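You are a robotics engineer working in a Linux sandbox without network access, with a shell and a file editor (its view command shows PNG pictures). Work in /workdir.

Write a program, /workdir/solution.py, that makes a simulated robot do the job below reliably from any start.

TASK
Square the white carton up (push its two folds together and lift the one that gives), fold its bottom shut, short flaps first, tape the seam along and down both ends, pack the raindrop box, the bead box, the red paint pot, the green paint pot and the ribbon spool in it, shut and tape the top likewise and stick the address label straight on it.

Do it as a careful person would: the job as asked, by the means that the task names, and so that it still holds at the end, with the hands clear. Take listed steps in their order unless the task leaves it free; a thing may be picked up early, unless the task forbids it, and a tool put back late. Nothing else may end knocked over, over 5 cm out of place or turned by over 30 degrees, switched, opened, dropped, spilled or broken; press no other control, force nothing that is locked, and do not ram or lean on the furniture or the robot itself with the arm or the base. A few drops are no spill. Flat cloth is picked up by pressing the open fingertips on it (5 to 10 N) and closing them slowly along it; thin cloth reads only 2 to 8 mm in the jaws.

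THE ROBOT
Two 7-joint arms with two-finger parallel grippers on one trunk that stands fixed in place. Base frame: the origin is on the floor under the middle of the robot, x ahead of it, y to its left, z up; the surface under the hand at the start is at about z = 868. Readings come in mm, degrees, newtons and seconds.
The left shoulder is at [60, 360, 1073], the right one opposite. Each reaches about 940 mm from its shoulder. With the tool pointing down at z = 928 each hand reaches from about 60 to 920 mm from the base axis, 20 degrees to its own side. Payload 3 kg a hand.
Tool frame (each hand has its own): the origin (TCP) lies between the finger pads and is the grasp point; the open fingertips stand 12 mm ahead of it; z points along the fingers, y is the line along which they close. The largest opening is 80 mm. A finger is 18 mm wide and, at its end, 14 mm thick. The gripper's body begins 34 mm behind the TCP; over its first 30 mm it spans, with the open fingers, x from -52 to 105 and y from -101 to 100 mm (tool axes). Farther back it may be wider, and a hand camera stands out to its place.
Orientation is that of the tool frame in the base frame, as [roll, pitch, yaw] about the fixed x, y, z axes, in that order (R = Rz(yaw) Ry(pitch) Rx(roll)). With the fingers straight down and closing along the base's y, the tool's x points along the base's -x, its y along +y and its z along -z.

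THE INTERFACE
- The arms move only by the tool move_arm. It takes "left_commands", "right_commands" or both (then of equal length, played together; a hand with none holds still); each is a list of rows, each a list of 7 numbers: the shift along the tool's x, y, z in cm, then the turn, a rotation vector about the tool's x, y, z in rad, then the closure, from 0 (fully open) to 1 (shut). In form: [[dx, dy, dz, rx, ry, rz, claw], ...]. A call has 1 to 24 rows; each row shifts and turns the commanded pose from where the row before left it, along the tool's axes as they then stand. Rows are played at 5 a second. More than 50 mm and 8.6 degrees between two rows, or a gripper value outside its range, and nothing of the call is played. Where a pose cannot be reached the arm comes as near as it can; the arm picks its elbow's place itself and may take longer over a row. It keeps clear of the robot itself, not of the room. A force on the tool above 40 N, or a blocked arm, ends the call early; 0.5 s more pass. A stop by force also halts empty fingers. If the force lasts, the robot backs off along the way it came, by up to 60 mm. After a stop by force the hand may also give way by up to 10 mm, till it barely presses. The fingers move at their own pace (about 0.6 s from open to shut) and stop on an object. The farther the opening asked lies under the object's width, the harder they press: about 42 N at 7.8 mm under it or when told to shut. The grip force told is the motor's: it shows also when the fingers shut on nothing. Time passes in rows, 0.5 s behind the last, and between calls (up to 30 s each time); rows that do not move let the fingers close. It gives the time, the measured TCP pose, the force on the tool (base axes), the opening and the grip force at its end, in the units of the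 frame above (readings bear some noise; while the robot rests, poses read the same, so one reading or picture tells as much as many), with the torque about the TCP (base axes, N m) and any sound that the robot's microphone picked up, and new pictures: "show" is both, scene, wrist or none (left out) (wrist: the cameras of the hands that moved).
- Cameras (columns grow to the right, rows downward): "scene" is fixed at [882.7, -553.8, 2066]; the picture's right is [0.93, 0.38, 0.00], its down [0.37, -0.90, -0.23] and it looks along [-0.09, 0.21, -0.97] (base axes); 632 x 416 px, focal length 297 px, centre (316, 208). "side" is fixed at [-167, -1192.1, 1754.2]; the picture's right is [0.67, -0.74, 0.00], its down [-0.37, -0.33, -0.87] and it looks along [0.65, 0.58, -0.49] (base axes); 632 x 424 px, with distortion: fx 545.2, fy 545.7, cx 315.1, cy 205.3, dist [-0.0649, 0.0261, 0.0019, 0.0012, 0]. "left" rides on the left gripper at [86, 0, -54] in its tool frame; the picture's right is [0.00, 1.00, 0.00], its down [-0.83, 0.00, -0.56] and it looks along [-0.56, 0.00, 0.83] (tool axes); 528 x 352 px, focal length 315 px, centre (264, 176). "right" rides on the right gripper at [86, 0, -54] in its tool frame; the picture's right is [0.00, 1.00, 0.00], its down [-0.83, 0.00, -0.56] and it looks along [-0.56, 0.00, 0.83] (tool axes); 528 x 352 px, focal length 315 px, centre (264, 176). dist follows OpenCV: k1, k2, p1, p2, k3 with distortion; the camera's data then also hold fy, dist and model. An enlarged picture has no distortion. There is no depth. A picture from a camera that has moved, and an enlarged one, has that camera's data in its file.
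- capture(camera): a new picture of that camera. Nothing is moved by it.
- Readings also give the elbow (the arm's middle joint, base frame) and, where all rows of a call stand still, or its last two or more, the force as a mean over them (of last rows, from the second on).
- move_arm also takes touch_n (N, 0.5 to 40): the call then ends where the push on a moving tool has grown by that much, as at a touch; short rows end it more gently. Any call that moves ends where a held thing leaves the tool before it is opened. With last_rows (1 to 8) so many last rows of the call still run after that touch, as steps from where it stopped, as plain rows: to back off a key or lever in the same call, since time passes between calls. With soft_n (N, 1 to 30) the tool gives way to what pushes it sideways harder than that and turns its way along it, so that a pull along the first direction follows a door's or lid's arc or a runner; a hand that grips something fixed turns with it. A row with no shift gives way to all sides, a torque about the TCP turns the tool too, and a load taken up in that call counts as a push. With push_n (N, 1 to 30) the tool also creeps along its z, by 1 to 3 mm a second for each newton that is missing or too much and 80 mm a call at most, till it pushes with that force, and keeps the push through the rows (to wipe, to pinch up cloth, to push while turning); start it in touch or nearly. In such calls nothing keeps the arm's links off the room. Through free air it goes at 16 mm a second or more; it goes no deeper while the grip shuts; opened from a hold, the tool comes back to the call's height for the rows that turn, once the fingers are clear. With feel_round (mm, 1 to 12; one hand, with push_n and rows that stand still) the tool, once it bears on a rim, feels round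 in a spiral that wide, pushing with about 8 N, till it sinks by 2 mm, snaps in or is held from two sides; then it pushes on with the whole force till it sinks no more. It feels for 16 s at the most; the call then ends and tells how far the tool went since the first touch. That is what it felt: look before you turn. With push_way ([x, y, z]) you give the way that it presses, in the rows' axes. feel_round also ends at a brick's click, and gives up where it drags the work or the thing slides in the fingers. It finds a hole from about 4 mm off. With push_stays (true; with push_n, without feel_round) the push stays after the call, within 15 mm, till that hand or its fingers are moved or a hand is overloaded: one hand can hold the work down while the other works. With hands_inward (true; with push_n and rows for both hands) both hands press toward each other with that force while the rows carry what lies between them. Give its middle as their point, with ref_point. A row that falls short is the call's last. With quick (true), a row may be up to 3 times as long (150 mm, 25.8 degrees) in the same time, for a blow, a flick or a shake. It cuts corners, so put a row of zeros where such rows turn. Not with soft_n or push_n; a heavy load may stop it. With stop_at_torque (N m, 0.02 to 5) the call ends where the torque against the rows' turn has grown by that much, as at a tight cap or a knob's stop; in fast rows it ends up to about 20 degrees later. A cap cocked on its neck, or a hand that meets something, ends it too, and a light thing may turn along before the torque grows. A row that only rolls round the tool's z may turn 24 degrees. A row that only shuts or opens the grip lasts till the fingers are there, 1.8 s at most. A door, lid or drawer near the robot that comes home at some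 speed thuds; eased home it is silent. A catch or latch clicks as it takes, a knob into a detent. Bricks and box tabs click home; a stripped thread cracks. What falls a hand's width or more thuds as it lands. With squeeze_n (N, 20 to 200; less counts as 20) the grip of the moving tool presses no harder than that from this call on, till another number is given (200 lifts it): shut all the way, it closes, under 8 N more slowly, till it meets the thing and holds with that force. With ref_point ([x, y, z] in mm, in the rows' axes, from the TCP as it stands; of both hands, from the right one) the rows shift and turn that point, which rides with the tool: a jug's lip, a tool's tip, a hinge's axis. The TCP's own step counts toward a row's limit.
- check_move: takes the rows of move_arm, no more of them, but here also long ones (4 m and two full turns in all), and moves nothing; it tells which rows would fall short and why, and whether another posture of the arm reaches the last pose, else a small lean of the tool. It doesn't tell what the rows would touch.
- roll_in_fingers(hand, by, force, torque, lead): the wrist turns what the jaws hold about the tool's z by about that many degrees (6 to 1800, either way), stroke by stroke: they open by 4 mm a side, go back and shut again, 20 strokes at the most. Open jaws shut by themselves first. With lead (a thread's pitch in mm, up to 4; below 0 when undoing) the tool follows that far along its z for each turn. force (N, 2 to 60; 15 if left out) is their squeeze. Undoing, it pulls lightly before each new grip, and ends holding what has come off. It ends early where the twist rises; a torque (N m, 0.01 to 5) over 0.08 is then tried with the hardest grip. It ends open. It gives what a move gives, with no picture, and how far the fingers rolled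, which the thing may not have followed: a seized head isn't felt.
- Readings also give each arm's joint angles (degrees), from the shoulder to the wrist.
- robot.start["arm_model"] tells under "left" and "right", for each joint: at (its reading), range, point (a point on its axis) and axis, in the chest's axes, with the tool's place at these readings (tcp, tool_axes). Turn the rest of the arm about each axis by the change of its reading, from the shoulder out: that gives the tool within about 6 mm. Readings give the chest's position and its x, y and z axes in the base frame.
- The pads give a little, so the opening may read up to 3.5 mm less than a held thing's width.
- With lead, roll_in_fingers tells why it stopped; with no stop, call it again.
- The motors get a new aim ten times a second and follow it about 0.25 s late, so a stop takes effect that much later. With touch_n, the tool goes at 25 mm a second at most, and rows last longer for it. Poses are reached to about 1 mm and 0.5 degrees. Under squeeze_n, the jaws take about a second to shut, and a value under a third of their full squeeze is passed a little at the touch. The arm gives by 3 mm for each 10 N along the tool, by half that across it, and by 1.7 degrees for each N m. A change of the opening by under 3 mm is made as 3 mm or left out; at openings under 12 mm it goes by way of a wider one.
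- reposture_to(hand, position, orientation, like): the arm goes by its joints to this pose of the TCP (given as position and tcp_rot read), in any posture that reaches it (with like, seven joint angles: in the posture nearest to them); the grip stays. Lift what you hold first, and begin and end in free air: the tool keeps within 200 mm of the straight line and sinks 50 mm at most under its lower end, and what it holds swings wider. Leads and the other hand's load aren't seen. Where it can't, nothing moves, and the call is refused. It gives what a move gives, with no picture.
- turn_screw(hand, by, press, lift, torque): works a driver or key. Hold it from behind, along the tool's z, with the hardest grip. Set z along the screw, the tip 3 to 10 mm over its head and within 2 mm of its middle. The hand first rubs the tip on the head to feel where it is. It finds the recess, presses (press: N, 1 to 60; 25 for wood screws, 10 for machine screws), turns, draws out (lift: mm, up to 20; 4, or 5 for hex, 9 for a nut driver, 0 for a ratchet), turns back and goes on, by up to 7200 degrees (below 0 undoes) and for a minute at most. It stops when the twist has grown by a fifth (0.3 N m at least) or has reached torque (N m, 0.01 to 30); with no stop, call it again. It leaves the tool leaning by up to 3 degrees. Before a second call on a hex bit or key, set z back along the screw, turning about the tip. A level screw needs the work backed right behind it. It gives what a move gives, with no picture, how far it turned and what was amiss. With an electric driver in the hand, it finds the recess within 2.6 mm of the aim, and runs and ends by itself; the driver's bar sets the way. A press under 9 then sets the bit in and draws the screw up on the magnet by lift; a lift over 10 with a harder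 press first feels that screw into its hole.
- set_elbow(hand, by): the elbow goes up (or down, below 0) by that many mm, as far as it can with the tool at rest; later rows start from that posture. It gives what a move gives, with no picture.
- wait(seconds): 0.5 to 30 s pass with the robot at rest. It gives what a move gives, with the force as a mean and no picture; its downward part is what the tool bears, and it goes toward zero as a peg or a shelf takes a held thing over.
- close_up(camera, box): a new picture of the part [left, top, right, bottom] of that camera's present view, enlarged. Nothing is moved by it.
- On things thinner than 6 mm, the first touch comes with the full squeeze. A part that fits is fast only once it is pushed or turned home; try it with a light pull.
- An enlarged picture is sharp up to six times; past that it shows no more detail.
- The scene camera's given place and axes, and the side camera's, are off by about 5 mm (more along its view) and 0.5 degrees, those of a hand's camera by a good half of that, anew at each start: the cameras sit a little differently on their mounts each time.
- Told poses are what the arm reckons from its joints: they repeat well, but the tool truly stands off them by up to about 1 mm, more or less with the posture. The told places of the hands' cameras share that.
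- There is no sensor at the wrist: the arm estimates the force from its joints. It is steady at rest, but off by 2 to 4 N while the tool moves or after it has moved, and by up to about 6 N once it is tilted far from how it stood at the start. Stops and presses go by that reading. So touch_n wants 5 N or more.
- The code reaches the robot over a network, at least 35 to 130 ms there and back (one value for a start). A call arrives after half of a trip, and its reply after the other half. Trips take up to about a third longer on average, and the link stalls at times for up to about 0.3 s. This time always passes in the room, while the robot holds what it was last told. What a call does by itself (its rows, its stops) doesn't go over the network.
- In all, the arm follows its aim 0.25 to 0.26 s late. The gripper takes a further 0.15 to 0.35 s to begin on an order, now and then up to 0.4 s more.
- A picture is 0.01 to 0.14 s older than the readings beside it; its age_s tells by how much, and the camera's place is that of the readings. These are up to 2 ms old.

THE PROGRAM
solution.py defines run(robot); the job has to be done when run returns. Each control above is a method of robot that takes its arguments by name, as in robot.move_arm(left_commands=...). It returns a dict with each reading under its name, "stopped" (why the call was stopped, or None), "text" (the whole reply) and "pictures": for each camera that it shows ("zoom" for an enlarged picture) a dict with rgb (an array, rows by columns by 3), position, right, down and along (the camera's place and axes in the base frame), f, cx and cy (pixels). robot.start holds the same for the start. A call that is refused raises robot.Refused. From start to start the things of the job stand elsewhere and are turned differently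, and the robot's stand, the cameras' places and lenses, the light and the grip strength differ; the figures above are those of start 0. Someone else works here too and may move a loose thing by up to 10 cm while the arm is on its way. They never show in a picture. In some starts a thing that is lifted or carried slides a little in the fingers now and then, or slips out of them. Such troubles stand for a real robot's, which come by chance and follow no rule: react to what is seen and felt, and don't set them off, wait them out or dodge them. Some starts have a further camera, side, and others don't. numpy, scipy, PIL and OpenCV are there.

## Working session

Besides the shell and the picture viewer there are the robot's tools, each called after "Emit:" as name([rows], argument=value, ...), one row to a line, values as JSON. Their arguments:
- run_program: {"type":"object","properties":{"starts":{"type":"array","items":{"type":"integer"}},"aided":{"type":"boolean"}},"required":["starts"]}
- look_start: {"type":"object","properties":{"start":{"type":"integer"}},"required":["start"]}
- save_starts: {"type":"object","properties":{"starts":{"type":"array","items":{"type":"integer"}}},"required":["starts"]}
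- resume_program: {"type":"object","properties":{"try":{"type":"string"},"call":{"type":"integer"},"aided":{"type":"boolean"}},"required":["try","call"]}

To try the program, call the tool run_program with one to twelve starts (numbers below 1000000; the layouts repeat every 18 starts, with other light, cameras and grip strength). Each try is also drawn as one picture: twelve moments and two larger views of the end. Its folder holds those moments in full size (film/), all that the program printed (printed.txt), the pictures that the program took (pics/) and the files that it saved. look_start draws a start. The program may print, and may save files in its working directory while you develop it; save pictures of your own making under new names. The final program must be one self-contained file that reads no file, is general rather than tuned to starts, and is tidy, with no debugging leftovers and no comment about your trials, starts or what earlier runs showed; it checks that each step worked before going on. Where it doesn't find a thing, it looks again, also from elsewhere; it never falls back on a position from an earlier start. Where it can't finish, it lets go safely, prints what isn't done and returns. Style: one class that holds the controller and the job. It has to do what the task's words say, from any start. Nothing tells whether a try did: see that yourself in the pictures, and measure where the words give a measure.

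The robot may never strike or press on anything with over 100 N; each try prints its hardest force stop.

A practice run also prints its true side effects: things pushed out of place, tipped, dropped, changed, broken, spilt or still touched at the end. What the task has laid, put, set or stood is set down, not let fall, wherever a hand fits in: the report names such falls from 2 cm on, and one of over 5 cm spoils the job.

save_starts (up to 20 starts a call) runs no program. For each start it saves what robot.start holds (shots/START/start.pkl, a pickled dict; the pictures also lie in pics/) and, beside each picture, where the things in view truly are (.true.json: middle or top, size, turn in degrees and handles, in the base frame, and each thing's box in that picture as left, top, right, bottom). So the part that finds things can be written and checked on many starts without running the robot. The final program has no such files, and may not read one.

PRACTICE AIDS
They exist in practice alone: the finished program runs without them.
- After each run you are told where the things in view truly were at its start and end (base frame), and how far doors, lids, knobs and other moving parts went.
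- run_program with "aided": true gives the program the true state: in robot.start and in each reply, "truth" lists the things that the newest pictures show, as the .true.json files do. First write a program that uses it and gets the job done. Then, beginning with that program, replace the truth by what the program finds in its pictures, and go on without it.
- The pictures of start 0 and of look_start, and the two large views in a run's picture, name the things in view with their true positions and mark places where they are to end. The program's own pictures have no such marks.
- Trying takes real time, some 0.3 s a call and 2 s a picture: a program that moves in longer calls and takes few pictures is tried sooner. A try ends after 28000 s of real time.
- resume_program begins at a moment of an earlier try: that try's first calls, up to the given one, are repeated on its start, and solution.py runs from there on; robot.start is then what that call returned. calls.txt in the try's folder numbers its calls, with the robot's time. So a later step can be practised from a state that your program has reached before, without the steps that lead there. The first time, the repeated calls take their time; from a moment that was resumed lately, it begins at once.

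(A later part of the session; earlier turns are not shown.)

View /workdir/pics/scenes0.png

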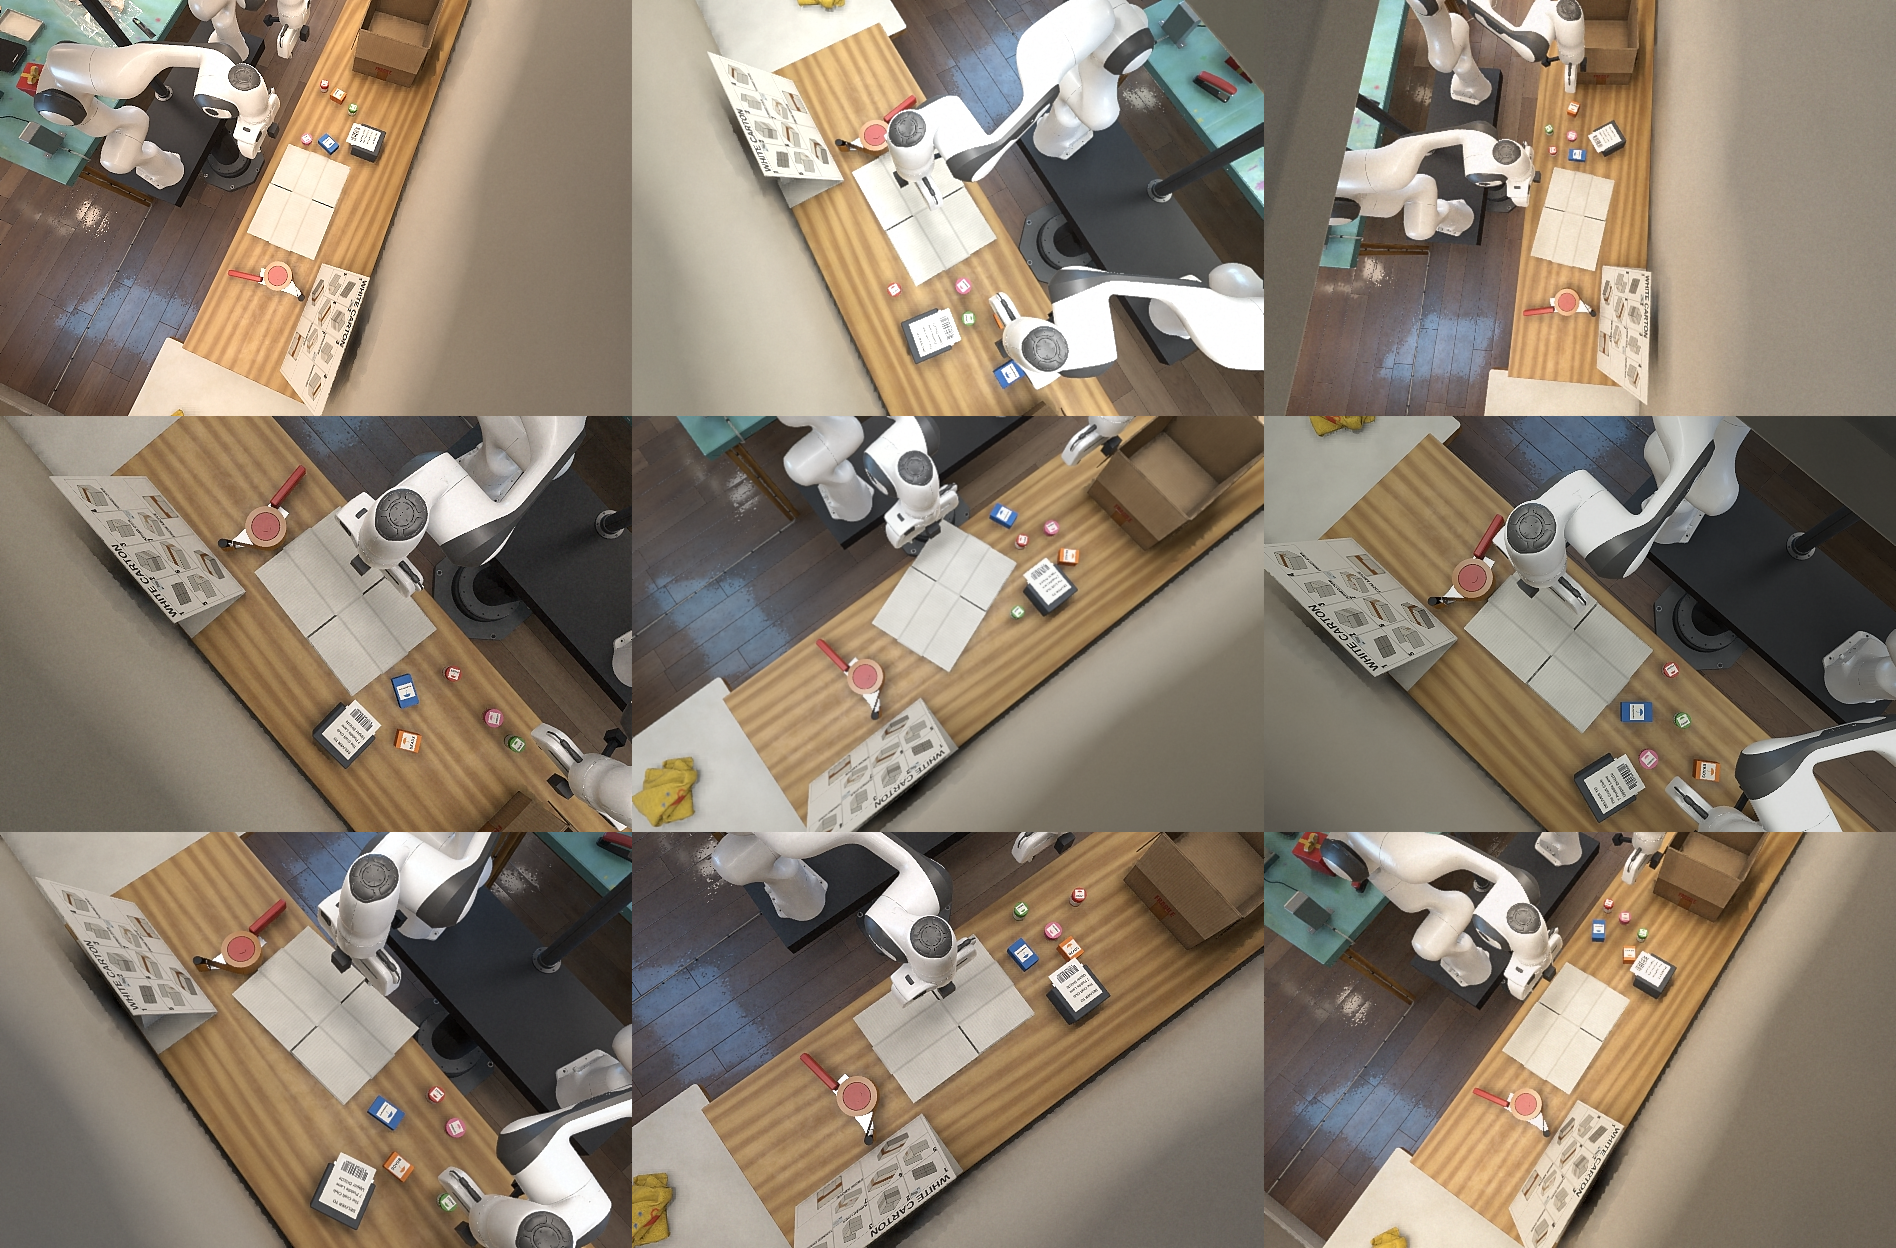

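View /workdir/pics/scenes1.png

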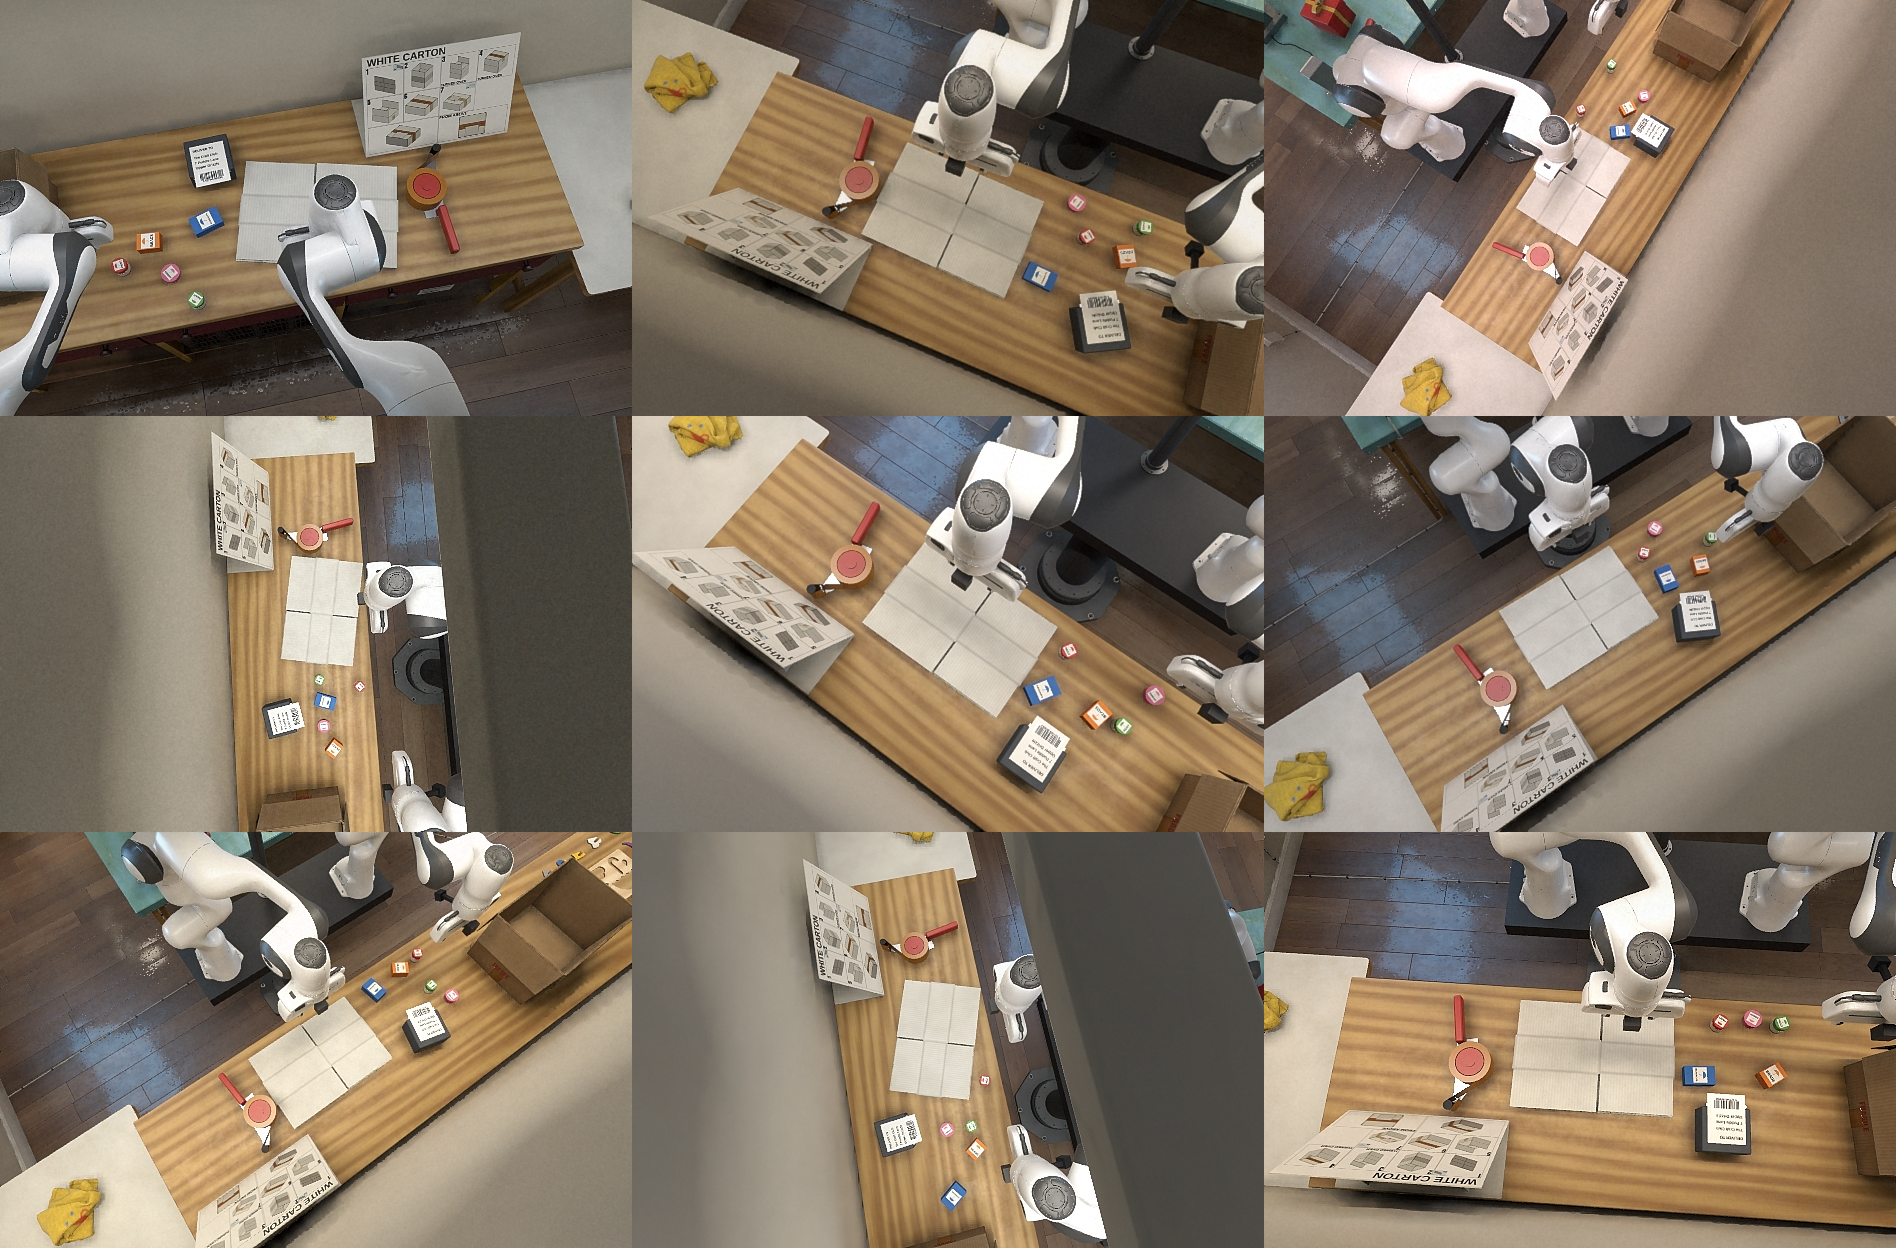

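```bash
cd /workdir; cat > solution.py <<'E'
import numpy as np
from PIL import Image
def run(robot):
    print(robot.start.get('truth'))
    def zoom(cam, box, name):
        r=robot.close_up(camera=cam, box=box)
        p=r['pictures']['zoom']
        Image.fromarray(p['rgb']).save(name+'.png')
        print(name, p['rgb'].shape, {k:v for k,v in p.items() if k!='rgb'})
    zoom('side',[395,145,585,325],'card')
    zoom('scene',[220,245,320,315],'gun')
    zoom('scene',[335,112,395,168],'feeder')
    zoom('side',[205,155,295,215],'feeder2')
    zoom('side',[320,250,440,350],'gun2')
    zoom('side',[190,200,380,325],'carton')
    r=robot.move_arm(right_commands=[[0,0,1,0,0,0,0]])
    print(r['text']); print(r.keys())
    print(robot.check_move(right_commands=[[0,0,100,0,0,0,0]]))
    print([m for m in dir(robot) if not m.startswith('_')])
E
```

```text
(no output)
```

Emit:
run_program(starts=[0], aided=true)

```text
start 0: the program ran to its end; ended at 3 s after 8 calls; force stops 0; side effects: none; picture: runs/002_start0/film.png
truly, at the start (base frame, mm): white carton middle [710.0, -180.0, 870.0], turned -90.0 degrees; raindrop box middle [727.0, -8.0, 884.0], turned -114.0 degrees; white carton inside top [670.0, -180.0, 971.0], turned -90.0 degrees; bead box middle [681.0, 227.0, 885.0], turned -100.0 degrees; red paint pot middle [606.0, 247.0, 890.0], turned -168.0 degrees; green paint pot middle [767.0, 183.0, 890.0], turned 91.0 degrees; ribbon spool middle [631.0, -23.0, 881.0], turned -124.0 degrees; address label middle [858.0, 50.0, 943.0], turned -90.0 degrees; white carton left bottom flap middle [618.0, -165.0, 877.0], turned to 0.0 degrees (shut 90.0, open 0.0); white carton front bottom flap middle [614.0, -180.0, 870.0],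 turned to 0.0 degrees (shut 90.0, open 0.0); white carton left wall middle [710.0, -165.0, 877.0], turned to 2.0 degrees (shut 90.0, open 0.0); white carton back bottom flap middle [614.0, -380.0, 881.0], turned to 0.0 degrees (shut 90.0, open 0.0); white carton right bottom flap middle [617.0, -395.0, 873.0], turned to -0.0 degrees (shut 90.0, open 0.0); white carton back wall middle [710.0, -380.0, 881.0], turned to 178.0 degrees (shut 90.0, open 0.0); white carton left top flap middle [802.0, -165.0, 877.0], turned to 0.0 degrees (shut 90.0, open 0.0); white carton right wall middle [710.0, -395.0, 873.0], turned to 2.0 degrees (shut 90.0, open 0.0)
truly, at the end (base frame, mm): white carton middle [710.0, -180.0, 870.0], turned -90.0 degrees; raindrop box middle [727.0, -8.0, 884.0], turned -114.0 degrees; white carton inside top [670.0, -180.0, 971.0], turned -90.0 degrees; bead box middle [681.0, 227.0, 885.0], turned -100.0 degrees; red paint pot middle [606.0, 247.0, 890.0], turned -168.0 degrees; green paint pot middle [767.0, 183.0, 890.0], turned 91.0 degrees; ribbon spool middle [631.0, -23.0, 881.0], turned -124.0 degrees; address label middle [858.0, 50.0, 943.0], turned -90.0 degrees; white carton left bottom flap middle [618.0, -165.0, 877.0], turned to 0.0 degrees (shut 90.0, open 0.0); white carton front bottom flap middle [614.0, -180.0, 870.0], turned to 0.0 degrees (shut 90.0, open 0.0); white carton left wall middle [710.0, -165.0, 877.0], turned to 2.0 degrees (shut 90.0, open 0.0); white carton back bottom flap middle [614.0, -380.0, 881.0], turned to 0.0 degrees (shut 90.0, open 0.0); white carton right bottom flap middle [617.0, -395.0, 873.0], turned to -0.0 degrees (shut 90.0, open 0.0); white carton back wall middle [710.0, -380.0, 881.0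], turned to 178.0 degrees (shut 90.0, open 0.0); white carton left top flap middle [802.0, -165.0, 877.0], turned to 0.0 degrees (shut 90.0, open 0.0); white carton right wall middle [710.0, -395.0, 873.0], turned to 2.0 degrees (shut 90.0, open 0.0)
truly, parts that move: white carton left bottom flap turns from 90 (shut) to 0 (open) degrees: 0 at the start, 0 to 0 on the way, 0 at the end; white carton front bottom flap turns from 90 (shut) to 0 (open) degrees: 0 at the start, 0 to 0 on the way, 0 at the end; white carton left wall turns from 90 (shut) to 0 (open) degrees: 2 at the start, 2 to 2 on the way, 2 at the end; white carton back bottom flap turns from 90 (shut) to 0 (open) degrees: 0 at the start, 0 to 0 on the way, 0 at the end; white carton right bottom flap turns from 90 (shut) to 0 (open) degrees: -0 at the start, -0 to -0 on the way, -0 at the end; white carton back wall turns from 90 (shut) to 0 (open) degrees: 178 at the start, 178 to 178 on the way, 178 at the end; white carton left top flap turns from 90 (shut) to 0 (open) degrees: 0 at the start, 0 to 0 on the way, 0 at the end; white carton right wall turns from 90 (shut) to 0 (open) degrees: 2 at the start, 2 to 2 on the way, 2 at the end
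1.0], 'size': [218.0, 188.0], 'yaw': -90.0}, {'name': 'bead box', 'centre': [681.0, 227.0, 885.0], 'size': [45.0, 60.0, 35.0], 'yaw': -100.0, 'tilt': 0, 'foot_top_z': [868.0, 903.0]}, {'name': 'red paint pot', 'centre': [606.0, 247.0, 890.0], 'size': [40.0, 40.0, 45.0], 'yaw': -168.0, 'tilt': 0, 'foot_top_z': [868.0, 913.0]}, {'name': 'green paint pot', 'centre': [767.0, 183.0, 890.0], 'size': [40.0, 40.0, 45.0], 'yaw': 91.0, 'tilt': 0, 'foot_top_z': [868.0, 913.0]}, {'name': 'ribbon spool', 'centre': [631.0, -23.0, 881.0], 'size': [48.0, 48.0, 26.0], 'yaw': -124.0, 'tilt': 0, 'foot_top_z': [868.0, 894.0]}, {'name': 'address label', 'centre': [858.0, 50.0, 943.0], 'size': [92.0, 120.0, 0.0], 'yaw': -90.0, 'tilt': 0, 'foot_top_z': [943.0, 944.0]}, {'name': 'white carton left bottom flap', 'centre': [618.0, -165.0, 877.0], 'handles': [[575.0, -197.0, 878.0]], 'moves': 'turns', 'axis': [0.0, -1.0, 0.03], 'pivot': [668.0, -165.0, 877.0], 'now': 0.0, 'shut_open': [90.0, 0.0]}, {'name': 'white carton front bottom flap', 'centre': [614.0, -180.0, 870.0], 'handles': [[571.0, -143.0, 870.0]], 'moves': 'turns', 'axis': [0.0, 1.0, 0.0], 'pivot': [664.0, -180.0, 870.0], 'now': 0.0, 'shut_open': [90.0, 0.0]}, {'name': 'white carton left wall', 'centre': [710.0, -165.0, 877.0], 'moves': 'turns', 'axis': [-1.0, 0.0, 0.0], 'pivot': [710.0, -265.0, 879.0], 'now': 2.0, 'shut_open': [90.0, 0.0]}, {'name': 'white carton back bottom flap', 'centre': [614.0, -380.0, 881.0], 'handles': [[571.0, -417.0, 881.0]], 'moves': 'turns', 'axis': [0.0, -1.0, 0.0], 'pivot': [664.0, -380.0, 881.0], 'now': 0.0, 'shut_open': [90.0, 0.0]}, {'name': 'white carton right bottom flap', 'centre': [617.0, -395.0, 873.0], 'handles': [[575.0, -363.0, 872.0]], 'moves': 'turns', 'axis': [0.0, 1.0, -0.03], 'pivot': [668.0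, -395.0, 873.0], 'now': -0.0, 'shut_open': [90.0, 0.0]}, {'name': 'white carton back wall', 'centre': [710.0, -380.0, 881.0], 'moves': 'turns', 'axis': [-1.0, 0.0, 0.0], 'pivot': [710.0, -495.0, 879.0], 'now': 178.0, 'shut_open': [90.0, 0.0]}, {'name': 'white carton left top flap', 'centre': [802.0, -165.0, 877.0], 'handles': [[845.0, -165.0, 877.0]], 'moves': 'turns', 'axis': [0.0, 1.0, -0.03], 'pivot': [752.0, -165.0, 877.0], 'now': 0.0, 'shut_open': [90.0, 0.0]}, {'name': 'white carton right wall', 'centre': [710.0, -395.0, 873.0], 'moves': 'turns', 'axis': [-1.0, 0.0, 0.0], 'pivot': [710.0, -295.0, 871.0], 'now': 2.0, 'shut_open': [90.0, 0.0]}], 'pictures': {}}
['Refused', 'start']
```

```bash
cd /workdir; ls -R runs | head -50; cut -c1-600 runs/002_start0/printed.txt | tail -n +2; cat runs/002_start0/calls.txt
```

```text
runs:
002_start0

runs/002_start0:
calls.txt
card.png
carton.png
feeder.png
feeder2.png
film
film.png
gun.png
gun2.png
pics
printed.txt
solution.py

runs/002_start0/film:
00_0s.png
01_0s.png
02_0s.png
03_0s.png
04_0s.png
05_0s.png
06_3s.png
07_3s.png
08_3s.png
09_3s.png
10_3s.png
11_3s.png

runs/002_start0/pics:
000_left.json
000_left.png
000_right.json
000_right.png
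000_scene.json
000_scene.png
000_side.json
000_side.png
001_zoom.json
001_zoom.png
002_zoom.json
002_zoom.png
003_zoom.json
003_zoom.png
004_zoom.json
004_zoom.png
005_zoom.json
005_zoom.png
card (421, 632, 3) {'position': array([ -167. , -1192.1,  1754.2]), 'right': array([ 0.6693, -0.743 ,  0.    ]), 'down': array([-0.3671, -0.3307, -0.8694]), 'along': array([ 0.646 ,  0.5819, -0.494 ]), 'f': 1258.0, 'cx': -92.3, 'cy': 141.7, 'age_s': 0.067}
gun (416, 632, 3) {'position': array([ 882.7, -553.8, 2066. ]), 'right': array([0.9265, 0.3763, 0.    ]), 'down': array([ 0.3663, -0.9016, -0.2301]), 'along': array([-0.0866,  0.2132, -0.9732]), 'f': 1763.5, 'cx': 589.4, 'cy': -219.9, 'age_s': 0.095}
feeder (416, 632, 3) {'position': array([ 882.7, -553.8, 2066. ]), 'right': array([0.9265, 0.3763, 0.    ]), 'down': array([ 0.3663, -0.9016, -0.2301]), 'along': array([-0.0866,  0.2132, -0.9732]), 'f': 2204.3, 'cx': -48.0, 'cy': 713.1, 'age_s': 0.098}
feeder2 (421, 632, 3) {'position': array([ -167. , -1192.1,  1754.2]), 'right': array([ 0.6693, -0.743 ,  0.    ]), 'down': array([-0.3671, -0.3307, -0.8694]), 'along': array([ 0.646 ,  0.5819, -0.494 ]), 'f': 3807.9, 'cx': 772.5, 'cy': 353.0, 'age_s': 0.066}
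gun2 (421, 632, 3) {'position': array([ -167. , -1192.1,  1754.2]), 'right': array([ 0.6693, -0.743 ,  0.    ]), 'down': array([-0.3671, -0.3307, -0.8694]), 'along': array([ 0.646 ,  0.5819, -0.494 ]), 'f': 2281.5, 'cx': 42.8, 'cy': -186.9, 'age_s': 0.068}
carton (421, 632, 3) {'position': array([ -167. , -1192.1,  1754.2]), 'right': array([ 0.6693, -0.743 ,  0.    ]), 'down': array([-0.3671, -0.3307, -0.8694]), 'along': array([ 0.646 ,  0.5819, -0.494 ]), 'f': 1804.0, 'cx': 416.7, 'cy': 20.6, 'age_s': 0.091}
time_s: 2.4
left_position: [507.4, 180.3, 1167.2]
left_tcp_rot: [-179.9, 0.0, 179.8]
left_ft_force: [0.0, -0.1, 0.1]
left_ft_torque: [-0.01, -0.01, -0.02]
left_gripper_width: 80.0
left_grip_force: 0.0
left_joint angles: [12.5, -14.4, 8.5, 120.1, 2.2, 74.2, 19.9]
left_elbow: [58.0, 348.1, 1398.9]
right_position: [570.8, -208.0, 1199.4]
right_tcp_rot: [180.0, 0.0, -180.0]
right_ft_force: [-0.5, 0.3, 0.8]
right_ft_torque: [-0.2, -0.28, 0.1]
right_gripper_width: 80.0
right_grip_force: 0.0
right_joint angles: [10.9, -5.4, 5.4, 105.9, 0.5, 79.5, 16.2]
right_elbow: [109.1, -343.0, 1394.9]
right joints allow a turn about the tool's z of: [100.0, -220.0]
chest position: [-0.1, 0.0, 1072.9]
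chest axes: [[1.0, 0.0, 0.0001], [0.0, 1.0, 0.0], [-0.0001, 0.0, 1.0]]
dict_keys(['stopped', 'text', 'time_s', 'left_position', 'left_tcp_rot', 'left_ft_force', 'left_ft_torque', 'left_gripper_width', 'left_grip_force', 'left_joint angles', 'left_elbow', 'right_position', 'right_tcp_rot', 'right_ft_force', 'right_ft_torque', 'right_gripper_width', 'right_grip_force', 'right_joint angles', 'right_elbow', "right joints allow a turn about the tool's z of", 'chest position', 'chest axes', 'truth', 'pictures'])
{'stopped': None, 'text': 'right hand would fall short: row 1 (row 1: joint 2 at its end (1 is at the shoulder); short by 172.0 mm and 0.0 degrees; no clear posture reaches the last pose from here)', 'right hand would fall short': 'row 1 (row 1: joint 2 at its end (1 is at the shoulder); short by 172.0 mm and 0.0 degrees; no clear posture reaches the last pose from here)', 'truth': [{'name': 'white carton', 'centre': [710.0, -180.0, 870.0], 'size': [230.0, 91.0, 4.0], 'yaw': -90.0, 'tilt': 0, 'foot_top_z': [868.0, 871.0]}, {'name': 'raindrop box', 'centre': [727.0, -8.0, 884.0], 'size': [50.0,
['Refused', 'start']
1 0.1 s close_up
2 0.3 s close_up
3 0.6 s close_up
4 0.9 s close_up
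5 1.1 s close_up
6 1.4 s close_up
7 2.4 s move_arm
8 2.5 s check_move
```

View /workdir/runs/002_start0/card.png

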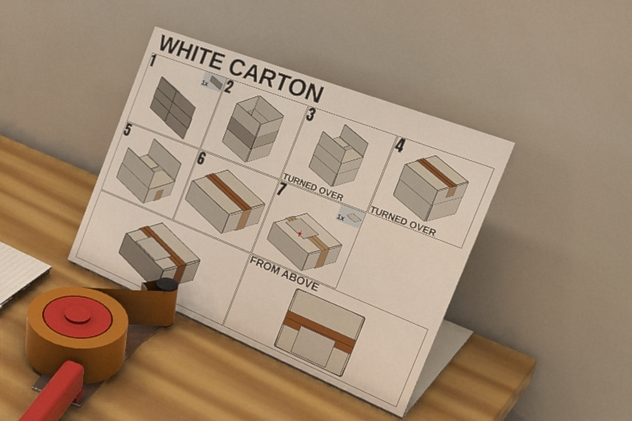

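View /workdir/runs/002_start0/gun.png

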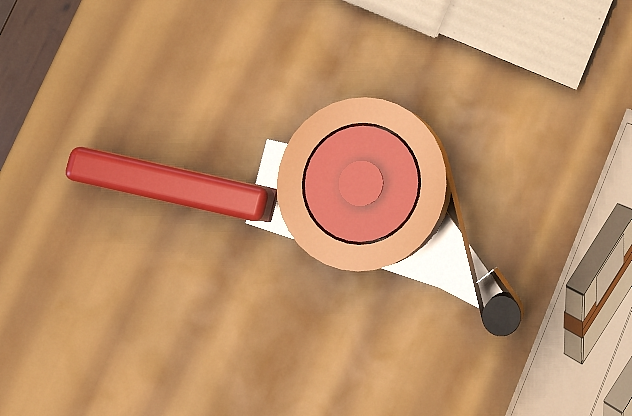

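```bash
mkdir -p /workdir/dev && cd /workdir/dev && cat > lib.py <<'E'
import math, json, pickle
import numpy as np, cv2
from PIL import Image
from scipy.spatial.transform import Rotation as Rot

def A(*v): return np.array(v, float)
def unit(v):
    v=np.asarray(v,float); return v/np.linalg.norm(v)
def rot(axis, deg): return Rot.from_rotvec(unit(axis)*math.radians(deg)).as_matrix()
X,Y,Z=np.eye(3)
def frame(z, x=None, y=None):
    z=unit(z)
    if x is not None:
        x=unit(np.asarray(x,float)-z*np.dot(x,z)); y=np.cross(z,x)
    else:
        y=unit(np.asarray(y,float)-z*np.dot(y,z)); x=np.cross(y,z)
    return np.column_stack([x,y,z])
DOWN=frame(-Z,x=-X)
def down(yaw): return rot(Z,yaw)@DOWN
CAM_AT=A(86,0,-54); CAM_R=np.column_stack([Y,A(-.8267,0,-.5627),A(-.5627,0,.8267)])
np.set_printoptions(precision=1,suppress=True,linewidth=160)

class Dev:
    def __init__(s, robot):
        s.robot=robot; s.r=robot.start; s.truth={}
        s.cmd={}; s.claw={}
        s.note(robot.start)
        for h in ('left','right'):
            s.cmd[h]=s.pose(h)
            s.claw[h]=1.0 if s.r[h+'_grip_force']>1 else round(1-s.r[h+'_gripper_width']/80,3)
        s.n=0
    def note(s,r):
        if 'left_position' in r: s.r=r
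        for t in r.get('truth') or []: s.truth[t['name']]=t
        return r
    def pose(s,h):
        return A(*s.r[h+'_position']), Rot.from_euler('xyz',s.r[h+'_tcp_rot'],degrees=True).as_matrix()
    def force(s,h): return A(*s.r[h+'_ft_force'])
    def say(s,tag,hands=('left','right')):
        out=f"{tag} t={s.r['time_s']}"
        for h in hands:
            out+=f" | {h[0]} p{A(*s.r[h+'_position'])} F{s.force(h)} T{np.round(s.r[h+'_ft_torque'],2).tolist()} w{s.r[h+'_gripper_width']}"
        if s.r.get('stopped'): out+=' STOP '+str(s.r['stopped'])[:150]
        for k in s.r:
            if 'sound' in k or 'heard' in k or 'micro' in k: out+=f' {k}={s.r[k]}'
        print(out)
    def joints(s,h): print('  q',h,s.r[h+'_joint angles'],'elbow',s.r[h+'_elbow'])
    def path(s,left=None,right=None,mm=40,deg=8,rest=0,**kw):
        """way points: (p,R) or (p,R,claw); None keeps"""
        way={h:w for h,w in (('left',left),('right',right)) if w is not None}
        n=max(len(w) for w in way.values())
        at={h:(s.cmd[h][0],s.cmd[h][1],s.claw[h]) for h in way}
        rows={h:[] for h in way}; ends={h:[] for h in way}
        for i in range(n):
            to={}
            for h,w in way.items():
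                t=tuple(w[min(i,len(w)-1)])+(None,None)
                to[h]=tuple(at[h][k] if t[k] is None else t[k] for k in range(3))
            k=1
            for h in way:
                k=max(k,math.ceil(np.linalg.norm(to[h][0]-at[h][0])/mm-1e-6),math.ceil(math.degrees(Rot.from_matrix(at[h][1].T@to[h][1]).magnitude())/deg-1e-6))
            for h in way:
                p0,R0,c0=at[h]; p1,R1,c1=to[h]
                rv=Rot.from_matrix(R0.T@R1).as_rotvec()/k; R=R0
                for j in range(k):
                    d=R.T@(p1-p0)/k/10
                    rows[h].append([*map(float,d),*map(float,rv),float(c1)])
                    R=R@Rot.from_rotvec(rv).as_matrix()
                    ends[h].append((p0+(p1-p0)*(j+1)/k,R,c1))
                at[h]=to[h]
        for h in way:
            rows[h]+=[[0,0,0,0,0,0,float(at[h][2])]]*rest; ends[h]+=[at[h]]*rest
        m=len(next(iter(rows.values())))
        for i in range(0,m,24):
            r=s.note(s.robot.move_arm(**{h+'_commands':rows[h][i:i+24] for h in way},**kw))
            for h in way:
                e=ends[h][min(i+24,m)-1]; s.cmd[h]=(e[0],e[1]); s.claw[h]=e[2]
                if r['stopped'] or 'push_n' in kw or 'soft_n' in kw or 'short' in r['text']: s.cmd[h]=s.pose(h)
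            if 'short' in r['text']: print('  SHORT',[l for l in r['text'].split('\n') if 'short' in l])
            if r['stopped']: break
        return r
    def go(s,h,p=None,R=None,claw=None,**kw): return s.path(**{h:[(None if p is None else np.asarray(p,float),R,claw)]},**kw)
    def by(s,h,d,**kw): return s.go(h,s.cmd[h][0]+np.asarray(d,float),**kw)
    def grip(s,h,claw,**kw): return s.go(h,claw=claw,rest=2,**kw)
    def sync(s,h): s.cmd[h]=s.pose(h)
    def repose(s,h,p,R,like=None):
        kw={} if like is None else {'like':[float(v) for v in like]}
        r=s.note(s.robot.reposture_to(hand=h,position=[float(v) for v in p],orientation=Rot.from_matrix(R).as_euler('xyz',degrees=True).tolist(),**kw)); s.sync(h); return r
    def save(s,pic,name):
        if name:
            Image.fromarray(pic['rgb']).save(name+'.png')
            pickle.dump({**pic,'read':{k:v for k,v in s.r.items() if k not in('pictures','truth','text')},'truth':s.truth},open(name+'.pkl','wb'))
        return pic
    def shot(s,cam,name=None):
        r=s.note(s.robot.capture(camera=cam)); return s.save(r['pictures'][cam],name)
    def zoom(s,cam,box,name=None):
        r=s.note(s.robot.close_up(camera=cam,box=[int(v) for v in box])); return s.save(r['pictures']['zoom'],name)
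    def zoom_at(s,cam,p,mm,name=None):
        if not hasattr(s,'cams'): s.cams={}
        if cam in('left','right'):
            t,R=s.pose(cam); M=R@CAM_R
            c=dict(position=t+R@CAM_AT,right=M[:,0],down=M[:,1],along=M[:,2],f=315,cx=264,cy=176); W,H=528,352
        else:
            if cam not in s.cams: s.cams[cam]=s.robot.start['pictures'].get(cam) or s.shot(cam)
            c=s.cams[cam]; H,W=c['rgb'].shape[:2]
        u,v=project(c,p); w=mm/2*c['f']/np.dot(np.asarray(p)-c['position'],c['along'])
        w=min(w,W/2-1,H*.75-1)
        u=np.clip(u,w,W-w); v=np.clip(v,w/1.5,H-w/1.5)
        return s.zoom(cam,[u-w,v-w/1.5,u+w,v+w/1.5],name)
    def view(s,target,dist,az,el):
        along=A(math.cos(math.radians(el))*math.cos(math.radians(az)),math.cos(math.radians(el))*math.sin(math.radians(az)),-math.sin(math.radians(el)))
        right=A(math.sin(math.radians(az)),-math.cos(math.radians(az)),0)*-1
        M=np.column_stack([right,np.cross(along,right),along]); R=M@CAM_R.T
        R=Rot.from_matrix(R).as_matrix()
        return np.asarray(target,float)-along*dist-R@CAM_AT,R
    def parts(s,tag=''):
        o=tag
        for n,t in s.truth.items():
            if n=='white carton': o+=f" C{t['centre']} y{t['yaw']} t{t['tilt']}"
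            elif n=='white carton inside': o+=f" in{t['top']} y{t['yaw']}"
            elif 'now' in t: o+=' '+''.join(w[0] for w in n.split()[2:])+f"={t['now']:.0f}"
        print(o)

def project(c,p):
    d=np.asarray(p,float)-c['position']; z=d@c['along']
    return np.stack([c['cx']+c['f']*(d@c['right'])/z,c['cy']+c['f']*(d@c['down'])/z],-1)
def ray(c,u,v): return unit(np.asarray(c['along'])+np.asarray(c['right'])*(u-c['cx'])/c['f']+np.asarray(c['down'])*(v-c['cy'])/c['f'])
def onz(c,u,v,z):
    d=ray(c,u,v); return c['position']+d*(z-c['position'][2])/d[2]
def tri(*obs):
    M=np.zeros((3,3)); b=np.zeros(3)
    for c,u,v in obs:
        d=ray(c,u,v); P=np.eye(3)-np.outer(d,d); M+=P; b+=P@c['position']
    return np.linalg.solve(M,b)
E
cat > mk.sh <<'E'
#!/bin/bash
cd /workdir/dev; cat lib.py "$@" > ../solution.py; python3 -m py_compile ../solution.py
E
chmod +x mk.sh
cat > sheet.py <<'E'
import sys,glob
from PIL import Image, ImageDraw
run=sorted(glob.glob('/workdir/runs/*'))[-1] if sys.argv[1]=='-' else glob.glob(f'/workdir/runs/{sys.argv[1]}*')[0]
cols=int(sys.argv[2]); names=[]
for a in sys.argv[3:]: names+=sorted(glob.glob(f'{run}/{a}.png'))
w,h=(632,421) if cols<=3 else (474,316)
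W=Image.new('RGB',(w*cols,h*((len(names)+cols-1)//cols)))
for i,n in enumerate(names):
    im=Image.open(n).convert('RGB'); 
    if im.size[0]>w: im=im.resize((w,int(im.size[1]*w/im.size[0])),Image.LANCZOS)
    ImageDraw.Draw(im).text((4,4),n.split('/')[-1],fill=(255,255,0)); W.paste(im,(w*(i%cols),h*(i//cols)))
W.save('/workdir/pics/s.png'); print(run,W.size)
E
cat > e1.py <<'E'
def run(robot):
    d=Dev(robot)
    c=robot.start['pictures']['scene']
    g=onz(c,279,275,925); print('roll',g,'nose',onz(c,301,298,925),'handle end',onz(c,230,272,900))
    n=onz(c,297,293,900)
    for i,(t,dist,az,el) in enumerate([(g,330,0,75),(n,220,0,70),(n,230,-60,45),(n,230,50,45),(A(900,-660,1000),420,-5,40)]):
        p,R=d.view(t,dist,az,el); print(p)
        d.by('right',[0,0,60]) if i else None
        d.go('right',p+A(0,0,60),R); d.go('right',p); d.say('v',['right']); d.shot('right',f'g{i}')
    for i,(t,dist,az,el) in enumerate([(A(858,50,940),260,0,60),(A(830,50,930),230,0,25),(A(830,50,930),250,-60,30)]):
        p,R=d.view(t,dist,az,el); print(p)
        d.go('left',p+A(0,0,60),R); d.go('left',p); d.say('v',['left']); d.shot('left',f'l{i}')
E
./mk.sh e1.py
```

```text
(no output)
```

Emit:
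run_program(starts=[0], aided=true)

```text
start 0: the program ran to its end; ended at 33 s after 28 calls; force stops 0; side effects: none; picture: runs/003_start0/film.png
truly, at the start (base frame, mm): white carton middle [710.0, -180.0, 870.0], turned -90.0 degrees; raindrop box middle [727.0, -8.0, 884.0], turned -114.0 degrees; white carton inside top [670.0, -180.0, 971.0], turned -90.0 degrees; bead box middle [681.0, 227.0, 885.0], turned -100.0 degrees; red paint pot middle [606.0, 247.0, 890.0], turned -168.0 degrees; green paint pot middle [767.0, 183.0, 890.0], turned 91.0 degrees; ribbon spool middle [631.0, -23.0, 881.0], turned -124.0 degrees; address label middle [858.0, 50.0, 943.0], turned -90.0 degrees; white carton left bottom flap middle [618.0, -165.0, 877.0], turned to 0.0 degrees (shut 90.0, open 0.0); white carton front bottom flap middle [614.0, -180.0, 870.0], turned to 0.0 degrees (shut 90.0, open 0.0); white carton left wall middle [710.0, -165.0, 877.0], turned to 2.0 degrees (shut 90.0, open 0.0); white carton back bottom flap middle [614.0, -380.0, 881.0], turned to 0.0 degrees (shut 90.0, open 0.0); white carton right bottom flap middle [617.0, -395.0, 873.0], turned to -0.0 degrees (shut 90.0, open 0.0); white carton back wall middle [710.0, -380.0, 881.0], turned to 178.0 degrees (shut 90.0, open 0.0); white carton left top flap middle [802.0, -165.0, 877.0], turned to 0.0 degrees (shut 90.0, open 0.0); white carton right wall middle [710.0, -395.0, 873.0], turned to 2.0 degrees (shut 90.0, open 0.0)
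truly, at the end (base frame, mm): white carton middle [710.0, -180.0, 870.0], turned -90.0 degrees; raindrop box middle [727.0, -8.0, 884.0], turned -114.0 degrees; white carton inside top [670.0, -180.0, 971.0], turned -90.0 degrees; bead box middle [681.0, 227.0, 885.0], turned -100.0 degrees; red paint pot middle [606.0, 247.0, 890.0], turned -168.0 degrees; green paint pot middle [767.0, 183.0, 890.0], turned 91.0 degrees; ribbon spool middle [631.0, -23.0, 881.0], turned -124.0 degrees; address label middle [858.0, 50.0, 943.0], turned -90.0 degrees; label feeder middle [881.0, 50.0, 905.0], turned -90.0 degrees; red tape gun middle [719.0, -616.0, 897.0], turned 10.0 degrees; white carton left top flap middle [802.0, -165.0, 877.0], turned to 0.0 degrees (shut 90.0, open 0.0); white carton left wall middle [710.0, -165.0, 877.0], turned to 2.0 degrees (shut 90.0, open 0.0); white carton front top flap middle [806.0, -180.0, 870.0], turned to 0.0 degrees (shut 90.0, open 0.0); white carton left bottom flap middle [618.0, -165.0, 877.0], turned to 0.0 degrees (shut 90.0, open 0.0); third bench drawer middle [706.0, -42.0, 695.0], slid to 0.0 (shut 0.0, open 360.0); white carton front bottom flap middle [614.0, -180.0, 870.0], turned to 0.0 degrees (shut 90.0, open 0.0)
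truly, parts that move: white carton left bottom flap turns from 90 (shut) to 0 (open) degrees: 0 at the start, 0 to 0 on the way, 0 at the end; white carton front bottom flap turns from 90 (shut) to 0 (open) degrees: 0 at the start, 0 to 0 on the way, 0 at the end; white carton left wall turns from 90 (shut) to 0 (open) degrees: 2 at the start, 2 to 2 on the way, 2 at the end; white carton back bottom flap turns from 90 (shut) to 0 (open) degrees: 0 at the start, 0 to 0 on the way, 0 at the end; white carton right bottom flap turns from 90 (shut) to 0 (open) degrees: -0 at the start, -0 to -0 on the way, -0 at the end; white carton back wall turns from 90 (shut) to 0 (open) degrees: 178 at the start, 178 to 178 on the way, 178 at the end; white carton left top flap turns from 90 (shut) to 0 (open) degrees: 0 at the start, 0 to 0 on the way, 0 at the end; white carton right wall turns from 90 (shut) to 0 (open) degrees: 2 at the start, 2 to 2 on the way, 2 at the end
roll [ 749.8 -595.3  925. ] nose [ 858.3 -640.6  925. ] handle end [ 567.9 -656.8  900. ]
[ 727.8 -595.3 1164.4]
  SHORT ['right hand out of reach, approached as far as the arm can: row 9 (row 9: the arm is stretched; short by 16.0 mm and 1.0 degrees)']
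  SHORT ['right hand out of reach, approached as far as the arm can: row 1 (row 1: the arm is stretched; short by 24.0 mm and 0.0 degrees)']
v t=3.6 | r p[ 694.1 -519.1 1213.9] F[-0.6 -0.2  0.5] T[0.03, -0.03, -0.25] w80.0
[ 831.5 -631.4 1033.2]
  SHORT ['right hand out of reach, approached as far as the arm can: row 1 (row 1: the arm is stretched; short by 28.0 mm and 0.0 degrees)']
  SHORT ['right hand out of reach, approached as far as the arm can: row 1 (row 1: the arm is stretched; short by 33.0 mm and 0.0 degrees)']
  SHORT ['right hand out of reach, approached as far as the arm can: row 1 (row 1: the arm is stretched; short by 24.0 mm and 0.0 degrees)']
v t=6.3 | r p[ 698.9 -525.5 1204.2] F[-0.8 -0.1 -0.1] T[-0.01, -0.05, -0.18] w80.0
[ 802.7 -572.5 1025.6]
  SHORT ['right hand out of reach, approached as far as the arm can: row 1 (row 1: the arm is stretched; short by 28.0 mm and 0.0 degrees)']
v t=10.8 | r p[ 801.6 -572.1 1025.5] F[-0.8  0.8 -1. ] T[-0.11, -0.26, -0.07] w80.0
[ 793.  -683.6 1025.6]
  SHORT ['right hand out of reach, approached as far as the arm can: row 13 (row 13: the arm is stretched; short by 7.0 mm and 6.0 degrees)']
v t=16.5 | r p[ 792.5 -683.4 1025.8] F[-0.7  0.7 -1.4] T[-0.24, -0.19, 0.09] w80.0
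[ 676.5 -640.5 1241.4]
  SHORT ['right hand out of reach, approached as far as the arm can: row 2 (row 2: the arm is stretched; short by 11.0 mm and 0.0 degrees)']
v t=21.3 | r p[ 676.9 -639.6 1241.7] F[-0.2  1.6 -2. ] T[-0.2, -0.18, 0.07] w80.0
[ 809.8   50.  1105. ]
  SHORT ['left hand out of reach, approached as far as the arm can: row 7 (row 7: the arm is stretched; short by 9.0 mm and 0.0 degrees)']
  SHORT ['left hand out of reach, approached as far as the arm can: row 1 (row 1: the arm is stretched; short by 31.0 mm and 0.0 degrees)']
v t=24.7 | l p[ 735.4   81.7 1162.7] F[-0.6  0.5 -1.3] T[0.02, -0.22, -0.11] w80.0
[ 723.1   50.  1024.8]
v t=29.6 | l p[ 723.4   50.  1025.4] F[ 0.4 -0.5 -1.6] T[0.12, -0.05, 0.04] w80.0
[ 772.2  150.1 1043.7]
v t=33.1 | l p[ 773.1  149.8 1044.2] F[ 0.6 -0.5 -1.9] T[0.2, -0.16, -0.11] w80.0
```

```bash
cd /workdir/dev; python3 sheet.py - 3 'g?' 'l?'; python3 -c "
import pickle
t=pickle.load(open('../runs/003_start0/l2.pkl','rb'))['truth']
for n in t:
    if 'carton' not in n and 'pot' not in n and 'box' not in n: print(t[n])"
```

```text
/workdir/runs/003_start0 (1896, 1263)
{'name': 'ribbon spool', 'centre': [631.0, -23.0, 881.0], 'size': [48.0, 48.0, 26.0], 'yaw': -124.0, 'tilt': 0, 'foot_top_z': [868.0, 894.0]}
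{'name': 'address label', 'centre': [858.0, 50.0, 943.0], 'size': [92.0, 120.0, 0.0], 'yaw': -90.0, 'tilt': 0, 'foot_top_z': [943.0, 944.0]}
{'name': 'red tape gun', 'centre': [719.0, -616.0, 897.0], 'size': [307.0, 125.0, 58.0], 'yaw': 10.0, 'tilt': 0, 'foot_top_z': [868.0, 926.0], 'handles': [[630.0, -649.0, 897.0]]}
{'name': 'fourth bench drawer', 'centre': [706.0, -638.0, 695.0], 'handles': [[510.0, -455.0, 757.0], [509.0, -855.0, 757.0]], 'moves': 'slides', 'axis': [-1.0, 0.0, 0.0], 'now': 0.0, 'shut_open': [0.0, 360.0]}
{'name': 'label feeder', 'centre': [881.0, 50.0, 905.0], 'size': [120.0, 118.0, 75.0], 'yaw': -90.0, 'tilt': 0, 'foot_top_z': [868.0, 943.0]}
{'name': 'third bench drawer', 'centre': [706.0, -42.0, 695.0], 'handles': [[510.0, 122.0, 757.0], [510.0, -240.0, 757.0]], 'moves': 'slides', 'axis': [-1.0, 0.0, 0.0], 'now': 0.0, 'shut_open': [0.0, 360.0]}
```

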